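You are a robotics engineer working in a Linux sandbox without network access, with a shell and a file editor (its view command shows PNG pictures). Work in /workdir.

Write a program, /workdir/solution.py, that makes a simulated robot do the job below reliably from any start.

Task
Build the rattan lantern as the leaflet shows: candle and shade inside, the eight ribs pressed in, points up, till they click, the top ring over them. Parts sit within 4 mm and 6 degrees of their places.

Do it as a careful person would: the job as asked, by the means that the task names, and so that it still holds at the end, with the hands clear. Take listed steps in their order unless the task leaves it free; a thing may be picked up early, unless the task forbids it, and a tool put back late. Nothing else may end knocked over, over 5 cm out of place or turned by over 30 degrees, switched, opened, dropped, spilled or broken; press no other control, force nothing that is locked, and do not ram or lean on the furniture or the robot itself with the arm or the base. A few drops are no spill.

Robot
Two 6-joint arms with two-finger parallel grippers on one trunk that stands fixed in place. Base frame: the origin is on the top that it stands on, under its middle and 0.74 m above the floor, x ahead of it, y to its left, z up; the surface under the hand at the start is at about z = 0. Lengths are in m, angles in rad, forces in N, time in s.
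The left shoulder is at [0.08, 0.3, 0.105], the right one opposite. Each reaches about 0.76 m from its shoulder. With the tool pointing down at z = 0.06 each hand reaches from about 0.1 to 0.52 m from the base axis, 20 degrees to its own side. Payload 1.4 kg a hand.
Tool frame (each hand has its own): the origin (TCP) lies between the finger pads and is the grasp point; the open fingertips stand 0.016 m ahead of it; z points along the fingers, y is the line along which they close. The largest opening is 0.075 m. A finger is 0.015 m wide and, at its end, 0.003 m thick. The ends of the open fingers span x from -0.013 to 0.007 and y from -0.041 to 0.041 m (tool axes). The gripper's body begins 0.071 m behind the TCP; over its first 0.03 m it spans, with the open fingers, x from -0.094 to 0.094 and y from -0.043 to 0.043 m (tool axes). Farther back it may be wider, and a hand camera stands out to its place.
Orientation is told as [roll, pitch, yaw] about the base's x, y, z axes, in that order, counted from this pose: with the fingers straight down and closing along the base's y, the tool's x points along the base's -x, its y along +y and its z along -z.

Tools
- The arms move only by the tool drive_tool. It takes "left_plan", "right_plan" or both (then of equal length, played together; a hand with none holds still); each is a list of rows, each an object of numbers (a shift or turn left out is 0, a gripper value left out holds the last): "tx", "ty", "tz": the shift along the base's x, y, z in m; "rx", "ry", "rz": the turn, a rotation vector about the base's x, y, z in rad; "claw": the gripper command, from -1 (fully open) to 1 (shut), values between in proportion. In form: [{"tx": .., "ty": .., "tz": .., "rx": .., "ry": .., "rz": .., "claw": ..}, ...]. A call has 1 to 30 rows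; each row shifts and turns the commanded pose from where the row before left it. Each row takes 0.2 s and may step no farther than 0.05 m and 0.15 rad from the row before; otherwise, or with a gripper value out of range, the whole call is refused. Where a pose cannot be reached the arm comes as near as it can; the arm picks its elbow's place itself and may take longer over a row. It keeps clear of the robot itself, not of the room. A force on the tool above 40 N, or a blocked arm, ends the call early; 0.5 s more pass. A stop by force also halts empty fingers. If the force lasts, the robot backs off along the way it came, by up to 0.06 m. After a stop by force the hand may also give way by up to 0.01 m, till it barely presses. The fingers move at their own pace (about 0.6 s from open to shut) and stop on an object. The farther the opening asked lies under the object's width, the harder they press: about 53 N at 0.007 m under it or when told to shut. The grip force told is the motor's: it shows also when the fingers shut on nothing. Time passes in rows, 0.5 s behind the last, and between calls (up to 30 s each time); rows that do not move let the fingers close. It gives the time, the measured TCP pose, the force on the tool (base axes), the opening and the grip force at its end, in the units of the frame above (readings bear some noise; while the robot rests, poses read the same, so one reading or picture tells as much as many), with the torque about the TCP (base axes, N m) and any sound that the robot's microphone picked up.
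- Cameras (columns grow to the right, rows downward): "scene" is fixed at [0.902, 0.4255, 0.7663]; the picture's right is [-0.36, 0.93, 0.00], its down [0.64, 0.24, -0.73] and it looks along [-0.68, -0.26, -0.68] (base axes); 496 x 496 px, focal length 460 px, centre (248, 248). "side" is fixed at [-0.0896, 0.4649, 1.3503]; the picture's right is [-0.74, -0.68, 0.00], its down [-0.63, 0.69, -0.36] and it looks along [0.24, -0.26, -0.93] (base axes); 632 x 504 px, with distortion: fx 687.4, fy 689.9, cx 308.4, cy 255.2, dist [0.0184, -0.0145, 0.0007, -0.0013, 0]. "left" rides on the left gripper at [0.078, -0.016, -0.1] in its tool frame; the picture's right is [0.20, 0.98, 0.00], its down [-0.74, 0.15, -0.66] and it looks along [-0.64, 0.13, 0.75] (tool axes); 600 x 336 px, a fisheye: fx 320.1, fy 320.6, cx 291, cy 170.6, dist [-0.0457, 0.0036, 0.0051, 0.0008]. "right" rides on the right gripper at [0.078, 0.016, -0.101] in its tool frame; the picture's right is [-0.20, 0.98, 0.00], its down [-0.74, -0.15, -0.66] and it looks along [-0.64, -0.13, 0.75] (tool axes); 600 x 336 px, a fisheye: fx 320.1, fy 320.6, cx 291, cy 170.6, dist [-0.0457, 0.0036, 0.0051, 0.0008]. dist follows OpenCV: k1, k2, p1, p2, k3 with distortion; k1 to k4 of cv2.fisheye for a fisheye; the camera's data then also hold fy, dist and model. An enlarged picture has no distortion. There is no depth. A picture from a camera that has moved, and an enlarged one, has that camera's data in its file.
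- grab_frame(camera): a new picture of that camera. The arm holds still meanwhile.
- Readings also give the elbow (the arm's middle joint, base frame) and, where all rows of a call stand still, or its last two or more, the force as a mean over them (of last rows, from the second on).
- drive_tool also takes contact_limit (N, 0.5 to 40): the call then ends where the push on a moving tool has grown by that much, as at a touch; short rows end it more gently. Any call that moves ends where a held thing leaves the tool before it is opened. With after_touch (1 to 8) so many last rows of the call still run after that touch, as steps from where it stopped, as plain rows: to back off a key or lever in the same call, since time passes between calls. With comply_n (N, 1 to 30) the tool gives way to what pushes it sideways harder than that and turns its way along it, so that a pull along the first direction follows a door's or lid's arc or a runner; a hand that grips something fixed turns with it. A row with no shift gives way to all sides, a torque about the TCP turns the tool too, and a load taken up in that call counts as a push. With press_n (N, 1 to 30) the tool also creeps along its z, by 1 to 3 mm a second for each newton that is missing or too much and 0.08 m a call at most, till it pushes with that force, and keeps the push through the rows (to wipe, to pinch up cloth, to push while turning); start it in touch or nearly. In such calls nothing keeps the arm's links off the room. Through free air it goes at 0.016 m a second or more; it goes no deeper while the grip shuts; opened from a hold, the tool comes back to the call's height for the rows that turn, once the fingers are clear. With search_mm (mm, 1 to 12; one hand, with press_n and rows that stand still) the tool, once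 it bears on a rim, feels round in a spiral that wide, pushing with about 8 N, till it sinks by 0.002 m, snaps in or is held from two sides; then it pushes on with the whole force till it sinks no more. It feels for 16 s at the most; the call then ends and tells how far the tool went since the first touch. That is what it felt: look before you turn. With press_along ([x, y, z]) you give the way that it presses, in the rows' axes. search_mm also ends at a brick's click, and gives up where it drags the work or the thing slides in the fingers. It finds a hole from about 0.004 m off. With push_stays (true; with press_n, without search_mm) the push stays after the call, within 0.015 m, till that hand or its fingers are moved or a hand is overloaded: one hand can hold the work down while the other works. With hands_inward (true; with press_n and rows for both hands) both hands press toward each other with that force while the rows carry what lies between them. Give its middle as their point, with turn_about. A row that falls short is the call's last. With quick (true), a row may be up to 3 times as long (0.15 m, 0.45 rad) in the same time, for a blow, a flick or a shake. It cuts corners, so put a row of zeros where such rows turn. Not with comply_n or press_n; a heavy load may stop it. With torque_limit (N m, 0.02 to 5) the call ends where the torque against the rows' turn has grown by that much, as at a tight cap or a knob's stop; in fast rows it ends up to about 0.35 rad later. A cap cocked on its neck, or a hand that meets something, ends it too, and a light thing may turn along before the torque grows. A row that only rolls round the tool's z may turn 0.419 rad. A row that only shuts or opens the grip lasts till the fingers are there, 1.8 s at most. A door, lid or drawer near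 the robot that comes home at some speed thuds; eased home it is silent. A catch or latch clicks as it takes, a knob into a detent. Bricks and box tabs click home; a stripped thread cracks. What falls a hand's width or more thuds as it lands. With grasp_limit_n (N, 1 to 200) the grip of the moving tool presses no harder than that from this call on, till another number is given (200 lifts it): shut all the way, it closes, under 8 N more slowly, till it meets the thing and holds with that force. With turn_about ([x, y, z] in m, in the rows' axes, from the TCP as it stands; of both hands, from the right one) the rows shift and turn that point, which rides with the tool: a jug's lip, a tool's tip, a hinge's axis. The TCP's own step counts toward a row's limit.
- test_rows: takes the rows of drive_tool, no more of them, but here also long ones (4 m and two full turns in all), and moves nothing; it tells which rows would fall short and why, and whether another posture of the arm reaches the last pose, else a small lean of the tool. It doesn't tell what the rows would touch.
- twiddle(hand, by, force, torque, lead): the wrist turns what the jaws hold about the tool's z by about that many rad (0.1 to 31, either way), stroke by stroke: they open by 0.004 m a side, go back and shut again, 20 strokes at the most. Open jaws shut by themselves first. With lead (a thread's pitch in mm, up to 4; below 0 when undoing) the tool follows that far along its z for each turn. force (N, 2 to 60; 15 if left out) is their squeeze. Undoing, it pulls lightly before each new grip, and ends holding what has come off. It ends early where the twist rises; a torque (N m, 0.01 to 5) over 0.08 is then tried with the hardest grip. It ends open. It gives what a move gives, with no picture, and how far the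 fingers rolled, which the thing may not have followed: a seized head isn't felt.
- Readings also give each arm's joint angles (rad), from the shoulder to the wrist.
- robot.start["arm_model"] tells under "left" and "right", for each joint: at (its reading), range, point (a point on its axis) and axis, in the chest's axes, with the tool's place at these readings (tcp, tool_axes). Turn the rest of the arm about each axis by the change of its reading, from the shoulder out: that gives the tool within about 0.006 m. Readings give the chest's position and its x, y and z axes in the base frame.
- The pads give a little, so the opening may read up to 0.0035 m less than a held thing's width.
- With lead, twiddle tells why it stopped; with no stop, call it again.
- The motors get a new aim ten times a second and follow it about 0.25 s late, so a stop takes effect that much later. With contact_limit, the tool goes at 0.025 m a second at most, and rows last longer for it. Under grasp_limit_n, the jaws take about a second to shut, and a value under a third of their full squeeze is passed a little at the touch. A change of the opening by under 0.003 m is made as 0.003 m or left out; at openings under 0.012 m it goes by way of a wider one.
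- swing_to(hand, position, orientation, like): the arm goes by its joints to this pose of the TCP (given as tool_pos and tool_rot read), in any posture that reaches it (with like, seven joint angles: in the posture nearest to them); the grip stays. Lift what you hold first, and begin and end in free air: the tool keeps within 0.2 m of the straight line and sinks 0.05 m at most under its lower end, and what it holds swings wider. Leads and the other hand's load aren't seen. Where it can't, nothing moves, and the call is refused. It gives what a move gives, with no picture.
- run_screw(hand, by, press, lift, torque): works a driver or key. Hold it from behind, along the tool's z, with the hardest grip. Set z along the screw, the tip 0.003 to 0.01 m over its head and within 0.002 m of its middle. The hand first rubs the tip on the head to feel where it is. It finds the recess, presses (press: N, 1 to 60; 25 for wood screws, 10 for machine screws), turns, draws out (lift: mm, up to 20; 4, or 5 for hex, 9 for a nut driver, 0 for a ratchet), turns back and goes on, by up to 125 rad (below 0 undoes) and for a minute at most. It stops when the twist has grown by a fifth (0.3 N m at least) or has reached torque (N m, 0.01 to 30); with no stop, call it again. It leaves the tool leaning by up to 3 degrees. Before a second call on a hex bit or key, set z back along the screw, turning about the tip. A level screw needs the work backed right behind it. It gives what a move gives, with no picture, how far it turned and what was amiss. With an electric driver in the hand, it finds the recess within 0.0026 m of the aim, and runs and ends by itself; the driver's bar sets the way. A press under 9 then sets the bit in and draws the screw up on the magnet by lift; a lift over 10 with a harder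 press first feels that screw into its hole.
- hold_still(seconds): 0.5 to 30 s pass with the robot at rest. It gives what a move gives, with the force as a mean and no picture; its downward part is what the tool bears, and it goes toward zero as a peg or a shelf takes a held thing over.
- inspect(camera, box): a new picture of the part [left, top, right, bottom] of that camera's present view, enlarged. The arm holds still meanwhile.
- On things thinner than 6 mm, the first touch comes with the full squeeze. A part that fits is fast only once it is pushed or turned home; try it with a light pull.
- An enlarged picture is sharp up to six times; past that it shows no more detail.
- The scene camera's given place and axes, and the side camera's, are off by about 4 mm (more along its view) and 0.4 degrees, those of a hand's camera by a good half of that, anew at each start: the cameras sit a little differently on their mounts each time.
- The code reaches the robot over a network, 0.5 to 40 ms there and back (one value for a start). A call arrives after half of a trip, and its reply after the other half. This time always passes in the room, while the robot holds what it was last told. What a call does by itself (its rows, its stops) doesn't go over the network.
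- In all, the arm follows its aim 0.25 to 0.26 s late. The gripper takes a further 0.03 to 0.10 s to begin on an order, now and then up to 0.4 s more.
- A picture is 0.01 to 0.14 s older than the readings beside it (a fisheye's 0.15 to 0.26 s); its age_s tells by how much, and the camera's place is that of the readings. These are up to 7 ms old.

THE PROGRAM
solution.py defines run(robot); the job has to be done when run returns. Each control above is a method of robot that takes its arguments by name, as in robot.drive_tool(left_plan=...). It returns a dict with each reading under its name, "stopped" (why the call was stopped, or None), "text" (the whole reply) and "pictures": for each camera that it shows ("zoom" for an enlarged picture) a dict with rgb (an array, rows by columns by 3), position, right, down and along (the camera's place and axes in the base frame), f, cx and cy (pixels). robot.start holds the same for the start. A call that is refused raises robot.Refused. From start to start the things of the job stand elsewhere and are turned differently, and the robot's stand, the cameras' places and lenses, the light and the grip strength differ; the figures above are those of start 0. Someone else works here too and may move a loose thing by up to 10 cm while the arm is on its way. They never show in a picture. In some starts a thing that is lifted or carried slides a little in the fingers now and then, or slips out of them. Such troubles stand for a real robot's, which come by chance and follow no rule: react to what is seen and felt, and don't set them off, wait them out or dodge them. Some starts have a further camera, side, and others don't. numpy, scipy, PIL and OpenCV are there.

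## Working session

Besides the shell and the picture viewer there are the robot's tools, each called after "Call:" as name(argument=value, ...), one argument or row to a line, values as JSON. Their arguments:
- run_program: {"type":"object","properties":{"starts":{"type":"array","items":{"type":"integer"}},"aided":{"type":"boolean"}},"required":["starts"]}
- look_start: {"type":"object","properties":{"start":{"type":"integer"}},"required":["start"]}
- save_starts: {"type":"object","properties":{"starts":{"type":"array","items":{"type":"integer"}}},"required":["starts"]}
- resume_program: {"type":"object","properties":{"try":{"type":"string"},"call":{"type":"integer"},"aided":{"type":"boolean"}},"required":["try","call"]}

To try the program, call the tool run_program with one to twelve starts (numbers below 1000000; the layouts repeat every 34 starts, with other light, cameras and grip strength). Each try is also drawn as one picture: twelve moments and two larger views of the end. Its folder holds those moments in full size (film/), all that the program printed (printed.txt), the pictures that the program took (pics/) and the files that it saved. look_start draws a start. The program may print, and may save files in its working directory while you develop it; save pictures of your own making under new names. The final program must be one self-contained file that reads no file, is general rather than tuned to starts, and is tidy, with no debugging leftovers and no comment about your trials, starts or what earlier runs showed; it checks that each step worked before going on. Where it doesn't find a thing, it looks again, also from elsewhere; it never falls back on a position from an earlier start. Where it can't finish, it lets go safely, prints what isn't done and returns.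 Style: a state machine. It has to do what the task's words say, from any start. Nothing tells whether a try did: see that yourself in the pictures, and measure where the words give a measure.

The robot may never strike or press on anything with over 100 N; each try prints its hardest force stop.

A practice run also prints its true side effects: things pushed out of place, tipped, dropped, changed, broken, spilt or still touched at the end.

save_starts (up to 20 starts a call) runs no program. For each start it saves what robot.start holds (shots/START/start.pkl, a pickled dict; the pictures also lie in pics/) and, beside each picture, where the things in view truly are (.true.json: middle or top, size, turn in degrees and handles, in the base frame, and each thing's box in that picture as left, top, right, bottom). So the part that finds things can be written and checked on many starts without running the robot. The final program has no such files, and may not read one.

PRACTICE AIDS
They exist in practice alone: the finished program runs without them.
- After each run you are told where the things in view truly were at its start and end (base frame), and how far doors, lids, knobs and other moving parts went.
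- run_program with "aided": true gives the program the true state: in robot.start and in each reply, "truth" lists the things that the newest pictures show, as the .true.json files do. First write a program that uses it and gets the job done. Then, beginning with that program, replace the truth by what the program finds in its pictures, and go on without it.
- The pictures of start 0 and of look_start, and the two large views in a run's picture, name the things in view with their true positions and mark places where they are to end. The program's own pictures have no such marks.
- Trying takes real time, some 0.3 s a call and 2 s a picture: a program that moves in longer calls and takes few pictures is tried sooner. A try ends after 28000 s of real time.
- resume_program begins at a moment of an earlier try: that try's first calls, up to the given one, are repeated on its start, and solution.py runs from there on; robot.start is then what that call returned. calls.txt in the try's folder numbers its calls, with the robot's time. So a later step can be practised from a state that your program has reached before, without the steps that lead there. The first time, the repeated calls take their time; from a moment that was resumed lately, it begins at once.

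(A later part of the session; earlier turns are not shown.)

View /workdir/v/a.png

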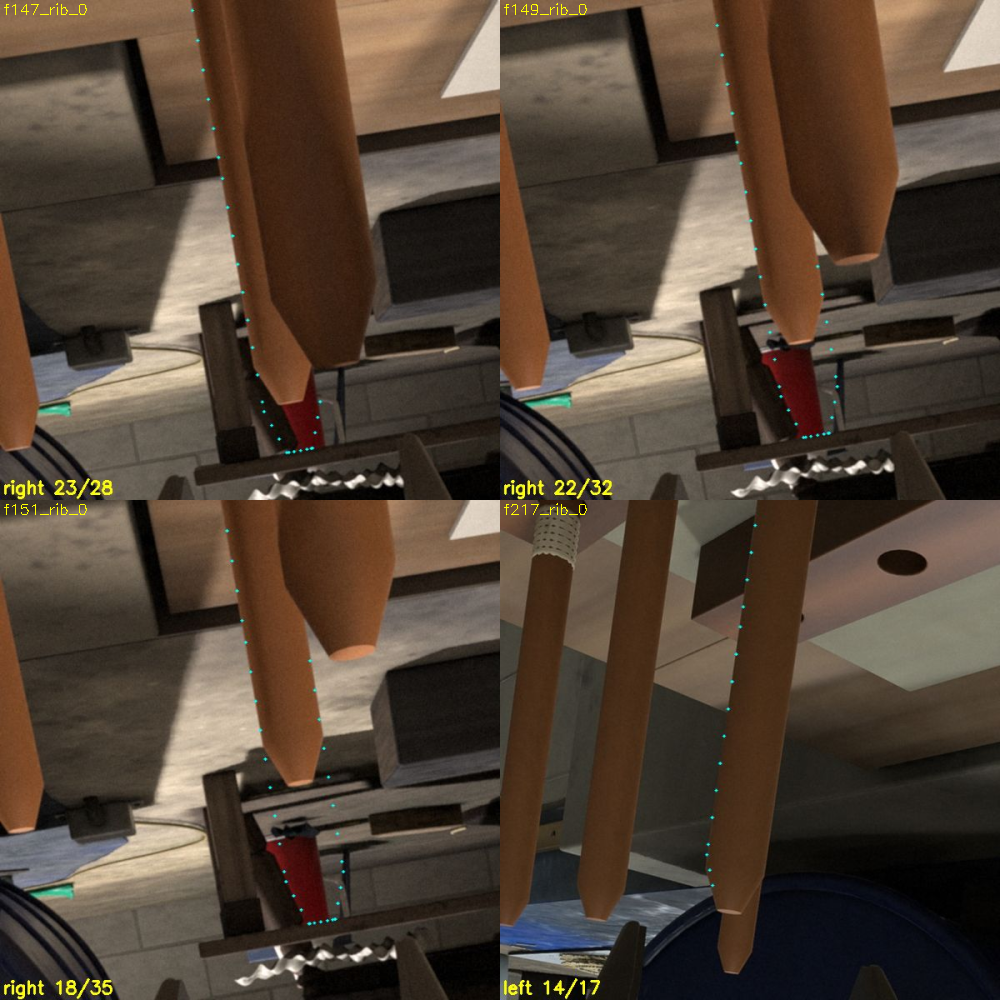

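```bash
cd /workdir && awk '/c130\]/,/c218\]/' runs/018_start9/log.txt | grep -E "mv |miss|STATE|!!| rib [01]" | cut -c1-170 | head -80
```

```text
[ 165 c130] STATE choose 
[ 166 c130] STATE approach rib right w3.7
[ 168 c132]    f81 rib 0.85 ri34/40 at [368.3, -104.5, 9.5] d [-0.1, -5.5, 5.6] tilt [-0.3, 0.6] sd [2.4, 0.8, 0.4, 5.0]
[ 168 c132]    f82 rib 0.79 ri31/39 at [367.1, -104.9, 9.6] d [-1.2, -5.9, 5.6] tilt [-0.8, 0.5] sd [4.3, 1.2, 0.4, 10.0]
[ 168 c133]    mv r err [-1.6, 1.6, -0.2] lag [-5.2, -2.2, 3.4, -5.7, -1.6, -8.3] F [0.3, -0.2, -1.0] 
[ 169 c134]    f83 rib 0.76 ri29/38 at [367.3, -103.8, 10.1] d [-1.0, 0.8, 0.6] tilt [-0.4, 0.6] sd [2.9, 0.9, 0.4, 6.5]
[ 169 c134]    f84 rib 0.71 ri27/38 at [367.3, -103.7, 10.2] d [-1.0, 0.9, 0.6] tilt [-0.9, 0.5] sd [4.6, 1.3, 0.4, 11.0]
[ 169 c134] STATE grasp rib right w32.0
[ 170 c135]    mv r err [-0.5, -1.7, 2.4] lag [-2.3, 2.7, 7.2, -14.2, 0.6, -7.2] F [0.4, 0.2, 0.1] 
[ 170 c136]    mv r err [-0.7, -1.6, -1.3] lag [-2.3, 2.7, 7.2, -14.2, 0.6, -7.2] F [-0.8, 0.2, -0.4] 
[ 171 c138]    mv r err [1.5, 0.5, -0.5] lag [-1.7, 2.8, 2.2, -4.4, -0.1, -4.4] F [-1.0, -0.9, -1.7] 
[ 171 c138] STATE carry rib right w10.5
[ 177 c141] STATE align rib right w10.5
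[ 180 c145]    f89 rib 0.89 sc64/74 le64/71 si19/20 at [370.9, 196.7, 51.7] d [-4.0, -1.3, -4.4] tilt [0.6, 0.2] sd [0.2, 0.2, 0.3, 2.1]
[ 180 c145]   miss rtz [-1.8, -1.9, 0.6] turn 0.7
[ 181 c146]    mv r err [-0.4, -0.9, -1.9] lag [0.5, 0.2, -2.4, -1.9, 0.8, -2.0] F [2.4, 2.0, 0.2] 
[ 183 c148]    f92 rib 0.83 sc63/75 le53/65 at [358.5, 183.0, 31.8] d [0.9, -0.5, -0.9] tilt [0.2, 0.3] sd [0.2, 0.2, 0.2, 1.9]
[ 183 c148]   miss rtz [-1.8, 0.3, -1.9] turn 0.4
[ 184 c149]    mv r err [-1.3, 0.3, 0.4] lag [-1.6, 1.6, -3.5, -2.0, -0.7, -1.8] F [1.7, 1.8, 0.5] 
[ 185 c151]    f95 rib 0.87 sc60/75 le61/66 at [357.5, 184.8, 34.7] d [-0.1, -0.3, -0.2] tilt [-0.0, 0.1] sd [0.2, 0.2, 0.2, 1.9]
[ 185 c151]   miss rtz [-0.4, 1.1, 0.4] turn 0.1
[ 186 c152]    mv r err [-0.9, -0.3, 0.3] lag [-3.0, 3.2, -4.7, -3.0, -2.7, -2.1] F [0.9, 0.5, 1.5] 
[ 188 c154]    f98 rib 0.88 sc62/75 le61/66 at [357.5, 184.5, 34.7] d [-0.4, 0.1, -0.0] tilt [0.0, 0.0] sd [0.2, 0.2, 0.2, 1.8]
[ 188 c154]   miss rtz [-0.8, 0.4, 0.3] turn 0.1
[ 188 c155]    mv r err [-0.3, -0.0, 1.0] lag [-3.5, 4.0, -3.2, -5.1, -3.5, -3.1] F [-0.2, -1.4, -0.6] 
[ 190 c157]    f101 rib 0.87 sc63/75 le58/65 at [358.0, 185.6, 35.8] d [-0.4, 0.6, 0.3] tilt [0.0, -0.1] sd [0.2, 0.2, 0.2, 1.8]
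[ 190 c157]   miss rtz [-0.1, 0.4, 1.0] turn 0.1
[ 190 c157] STATE insert rib right w10.5
[ 191 c158]    mv r err [2.1, 3.2, 6.3] lag [-3.5, 4.0, -3.2, -5.1, -3.5, -3.1] F [-0.8, 1.3, 3.6]  part rtz [7.7, -0.3, 11.4]
[ 192 c159]    mv r err [1.3, -0.4, 0.3] lag [-2.2, 3.4, -2.2, -4.8, -4.8, -3.1] F [0.8, 1.3, 0.8] 
[ 193 c161]    f104 rib 0.81 sc51/74 le62/66 at [355.3, 180.2, 35.1] d [-5.0, -4.3, 0.3] tilt [1.6, 2.0] sd [0.2, 0.2, 0.2, 2.4]
[ 193 c161]   miss rtz [0.5, -1.5, 0.3] turn 2.6
[ 194 c162]    mv r err [-0.3, 0.7, -0.6] lag [-1.8, 1.1, 1.1, -7.7, -0.7, -2.2] F [0.0, 0.2, 0.5] 
[ 195 c164]    f107 rib 0.87 sc61/74 le59/65 at [358.0, 184.9, 33.7] d [-0.0, -0.4, -0.2] tilt [0.2, 0.2] sd [0.2, 0.2, 0.2, 2.0]
[ 195 c164]   miss rtz [0.0, 0.9, -0.6] turn 0.4
[ 196 c165]    mv r err [2.1, 2.1, 6.2] lag [-1.8, 1.1, 1.1, -7.7, -0.7, -2.2] F [0.4, -0.7, 3.5]  part rtz [6.0, -1.1, 11.3]
[ 196 c166]    mv r err [0.9, -0.3, -0.2] lag [-1.6, 1.0, -0.4, -4.6, -3.3, -0.5] F [0.0, -0.1, -0.1] 
[ 198 c168]    f110 rib 0.82 sc54/74 le61/66 at [357.5, 179.9, 34.5] d [-2.7, -4.7, 0.2] tilt [1.1, 1.9] sd [0.2, 0.2, 0.2, 2.4]
[ 198 c168]   miss rtz [0.5, -1.4, -0.2] turn 2.2
[ 198 c169]    mv r err [0.4, 0.2, -0.0] lag [-1.5, -1.7, 6.0, -12.0, -4.3, -0.8] F [-0.7, -1.8, -0.9] 
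[ 200 c171]    f113 rib 0.78 sc52/74 le57/65 at [359.7, 183.6, 34.7] d [0.9, -0.8, 0.2] tilt [0.1, 0.3] sd [0.2, 0.2, 0.2, 2.0]
[ 200 c171]   miss rtz [-0.4, -0.3, -0.0] turn 0.3
[ 201 c172]    mv r err [-0.1, 0.3, 1.5] lag [-2.2, -0.2, 5.5, -9.6, -5.6, -1.5] F [1.2, 2.5, -0.2] 
[ 202 c174]    f116 rib 0.84 sc59/75 le59/66 at [358.6, 185.8, 35.6] d [-0.4, 0.0, -0.4] tilt [-0.0, -0.2] sd [0.2, 0.2, 0.2, 1.9]
[ 203 c174]   miss rtz [0.9, 0.3, 1.5] turn 0.2
[ 203 c175]    mv r err [-0.4, 0.3, -0.8] lag [-2.8, -0.3, 2.8, -6.2, -5.9, -2.7] F [0.7, 0.7, 0.2] 
[ 204 c176]    mv r err [1.3, 2.6, 6.2] lag [-2.8, -0.3, 2.8, -6.2, -5.9, -2.7] F [-1.1, -1.0, 0.5]  part rtz [5.5, -0.5, 11.3]
[ 204 c177]    mv r err [0.1, 0.0, 0.1] lag [-2.5, 0.4, 0.6, -2.9, -4.1, 0.6] F [-0.6, -0.2, 0.1] 
[ 206 c179]    f119 rib 0.86 sc58/73 le60/65 at [355.9, 181.3, 35.1] d [-3.4, -3.7, 0.5] tilt [1.1, 1.5] sd [0.2, 0.2, 0.2, 2.6]
[ 206 c179]   miss rtz [0.3, -0.4, 0.1] turn 1.9
[ 207 c180]    mv r err [-0.2, -1.2, -1.1] lag [-0.1, 1.5, 0.0, -8.0, 2.4, 0.6] F [0.2, 0.0, 1.3] 
[ 208 c182]    f122 rib 0.88 sc58/73 le64/65 at [357.2, 183.2, 33.4] d [-0.5, 0.1, -0.0] tilt [0.4, 0.3] sd [0.2, 0.2, 0.2, 2.0]
[ 208 c182]   miss rtz [-2.1, 0.1, -1.1] turn 0.5
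[ 209 c183]    mv r err [-0.2, 1.4, 2.7] lag [-1.8, 0.3, 8.1, -13.3, -0.3, -0.3] F [0.4, -0.7, 0.3] 
[ 211 c185]    f125 rib 0.79 sc51/73 le58/65 at [360.0, 186.1, 37.5] d [1.2, -0.4, 0.3] tilt [-0.2, -0.1] sd [0.2, 0.2, 0.2, 1.9]
[ 211 c185]   miss rtz [1.4, 0.8, 2.7] turn 0.2
[ 211 c186]    mv r err [0.4, -0.6, -2.0] lag [-1.5, 0.0, 3.1, -8.6, -1.3, 0.8] F [0.5, 0.8, -0.7] 
[ 212 c187]    mv r err [2.5, 1.7, 7.3] lag [-1.5, 0.0, 3.1, -8.6, -1.3, 0.8] F [-0.4, -0.9, 3.6]  part rtz [7.5, -1.8, 12.5]
[ 212 c188]    mv r err [-0.0, 0.5, -0.7] lag [-2.8, -1.4, 2.6, -6.0, -4.4, 3.2] F [0.1, 1.3, -0.1] 
[ 214 c190]    f128 rib 0.84 sc57/74 le60/65 at [356.4, 181.0, 33.3] d [-3.0, -4.1, -0.5] tilt [1.2, 1.7] sd [0.2, 0.2, 0.2, 2.5]
[ 214 c190]   miss rtz [0.5, -0.4, -0.7] turn 2.1
[ 215 c191]    mv r err [0.4, -1.1, -0.3] lag [-1.0, -0.6, 3.4, -10.9, -2.6, 0.6] F [1.8, 2.6, 0.0] 
[ 216 c193]    f131 rib 0.87 sc60/75 le61/65 at [357.5, 184.1, 33.8] d [-0.8, 0.6, -0.3] tilt [0.5, 0.0] sd [0.2, 0.2, 0.2, 2.0]
[ 216 c193]   miss rtz [-1.3, -0.4, -0.4] turn 0.5
[ 217 c194]    mv r err [-1.1, -0.4, -0.6] lag [-1.3, 2.2, -3.1, -6.1, -1.2, -3.5] F [0.1, 0.6, -0.3] 
[ 219 c196]    f134 rib 0.85 sc59/75 le59/65 at [357.8, 184.8, 34.2] d [0.8, -0.4, 0.3] tilt [0.2, -0.2] sd [0.2, 0.2, 0.2, 1.9]
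[ 219 c196]   miss rtz [-0.6, 1.6, -0.6] turn 0.3
[ 219 c197]    mv r err [-0.5, -0.4, 1.1] lag [-1.6, 5.3, -6.5, -3.0, -1.5, -4.0] F [-0.3, 0.6, 0.3] 
[ 220 c198]    mv r err [1.0, 1.8, 6.2] lag [-1.6, 5.3, -6.5, -3.0, -1.5, -4.0] F [0.4, -0.7, 2.9]  part rtz [4.5, 0.4, 11.3]
[ 221 c199]    mv r err [0.0, -0.2, 0.2] lag [-2.5, 6.3, -9.4, 1.0, -4.9, -2.0] F [0.8, 1.4, -0.5] 
[ 223 c201]    f137 rib 0.82 sc55/73 le59/66 at [356.6, 182.4, 34.7] d [-2.9, -2.2, 0.1] tilt [0.5, 1.0] sd [0.2, 0.2, 0.2, 2.5]
[ 223 c201]   miss rtz [0.2, -0.8, 0.2] turn 1.2
[ 223 c202]    mv r err [-0.2, 0.8, 0.9] lag [-2.0, 4.2, 0.5, -11.6, -1.1, -2.6] F [0.5, 0.8, 0.1] 
[ 225 c204]    f140 rib 0.79 sc48/73 le59/65 at [356.6, 186.1, 35.6] d [-1.2, 1.2, 0.2] tilt [0.4, 0.1] sd [0.2, 0.2, 0.2, 2.1]
[ 225 c204]   miss rtz [-0.4, 0.9, 0.9] turn 0.5
[ 226 c205]    mv r err [-0.3, 1.1, 0.3] lag [-2.5, 3.5, -0.2, -7.1, 0.7, -1.5] F [-0.6, 0.0, 0.5] 
[ 227 c207]    f143 rib 0.78 sc50/73 le56/65 at [358.8, 186.3, 35.1] d [0.0, -0.1, 0.3] tilt [-0.2, -0.2] sd [0.2, 0.2, 0.2, 2.0]
[ 227 c207]   miss rtz [1.3, 0.8, 0.4] turn 0.3
[ 228 c208]    mv r err [-0.7, 0.0, -0.7] lag [-4.4, 4.0, -3.6, -3.4, -2.7, -1.5] F [1.7, 0.9, 0.5] 
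[ 229 c209]    mv r err [-1.0, 0.4, 1.3] lag [-4.4, 4.0, -3.6, -3.4, -2.7, -1.5] F [-0.5, -0.7, 0.9]  part rtz [0.2, 0.2, 6.3]
```

```bash
cd /workdir && awk '/c209\]/,/c218\]/' runs/018_start9/log.txt | grep -E "mv |miss|STATE|!!| rib [01]" | cut -c1-170 | head -14; sed -n '208,216p' runs/018_start9/calls.txt | cut -c1-260; ls runs/018_start9 | grep -v -E "^f[0-9]|^st_"; grep -h "rib [01]" runs/01[0-4]*/log.txt 2>/dev/null | head -0; cat dev/mock.py | head -60
```

```text
[ 229 c209]    mv r err [-1.0, 0.4, 1.3] lag [-4.4, 4.0, -3.6, -3.4, -2.7, -1.5] F [-0.5, -0.7, 0.9]  part rtz [0.2, 0.2, 6.3]
[ 229 c209] STATE press rib right w10.5
[ 231 c213]    !! right snap None [-1.7, -3.0, 17.7] 
[ 232 c214]    mv r err [1.8, 1.4, 7.5] lag [-4.4, 4.0, -3.6, -3.4, -2.7, -1.5] F [-3.1, -5.2, 3.2]  part rtz [5.8, -0.9, -1.6]
[ 232 c214] STATE release rib right w10.5
[ 233 c216]    mv r err [2.1, -0.5, 0.7] lag [-1.1, 3.0, -1.4, -3.3, 0.9, 2.3] F [0.4, 0.0, -0.8] 
[ 233 c216] STATE check rib right w27.5
208 320.9 s drive_tool
209 322.2 s drive_tool
210 323.1 s drive_tool
211 324.0 s drive_tool
212 325.0 s drive_tool
213 325.9 s drive_tool
214 328.0 s drive_tool
215 328.9 s drive_tool
216 330.3 s drive_tool
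calls.txt
film
film.png
log.txt
pics
printed.txt
solution.py
views_242.pkl
views_353.pkl
views_518.pkl
views_63.pkl
exec(open('/workdir/dev/lib.py').read())
class FakeRobot:
    def __init__(s,n): s.start=start_of(n)
def fake(n):
    J=Job(FakeRobot(n)); T=truth_of(n); W=J.sight.world=World(Pose([*T['base']['centre'][:2],BOARD])); J.sight.surveyed=True
    def add(kind,c,z0,axis=UP): W.loose.append(Part(kind,Pose(np.array(c)-z0*axis,swing(UP,axis))))
    c=np.array(T['candle']['centre']); add(CANDLE,c+[0,0,.001],.0375,UP if c[2]>.03 else heading(rad(float(os.environ.get('HEAD',180)))))
    add(SHADE,T['shade']['centre'],.0525); add(RING,T['ring']['centre'],.008)
    for r in T['ribs']: add(RIB,r['centre'],.0745)
    W.note_racks(); return J
def put(arm,hand): arm.q=arm.angles_for(hand)
if __name__=='__main__':
  for n in map(int,sys.argv[1:]):
    J=fake(n); W=J.world; print('==',n); k=0
    while W.open_seats and k<16 and len(W.built)<int(os.environ.get('N',11)):
        t=time.time(); k+=1
        try: J.choose()
        except Trouble as e: print(e); break
        P=J.plan; kind=P.part.kind
        a=P.arm; part=P.part; h=part.pose@P.grip; g=P.goal@P.grip; t1=time.time()
        put(a.other,a.other.rests()[0]); a.other.width=0; a.width=METHODS[kind].width
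        put(a,lifted(part.pose,h,P.lift)); a.load=kind.balls(P.grip.inverse); W.loose.remove(part)
        way=a.route(g.shifted(P.stops[0]),W.obstacles()+[TABLE]); a.load=NO_LOAD
        print(f'{kind.name:6s}{a.side[0]} c{P.cost:.1f} from',np.round((part.pose.p-W.base.p)[:2],2),f'hole {np.degrees(bearing(P.goal.p-W.base.p)):4.0f} lean {180-np.degrees(P.grip.tilt):.0f} lift {P.lift} q5,6',np.degrees(a.linkage.inverse(h)[0][4:]).round()-[90,0],np.degrees(a.linkage.inverse(g)[0][4:]).round()-[90,0],
          f'gap {1e3*a.clearance(h,W.obstacles(part),METHODS[kind].opening):.0f} {1e3*a.clearance(g,W.obstacles(part),a.width+.012):.0f} vias',None if way is None else len(way),f't {t1-t:.1f} {time.time()-t1:.1f}','' if P.seat else f'ASIDE {P.goal.p} {P.goal.z}')
        if P.seat: W.open_seats.remove(P.seat); W.built.append(P.seat)
        else: part.pose=P.goal; W.loose.append(part)
```

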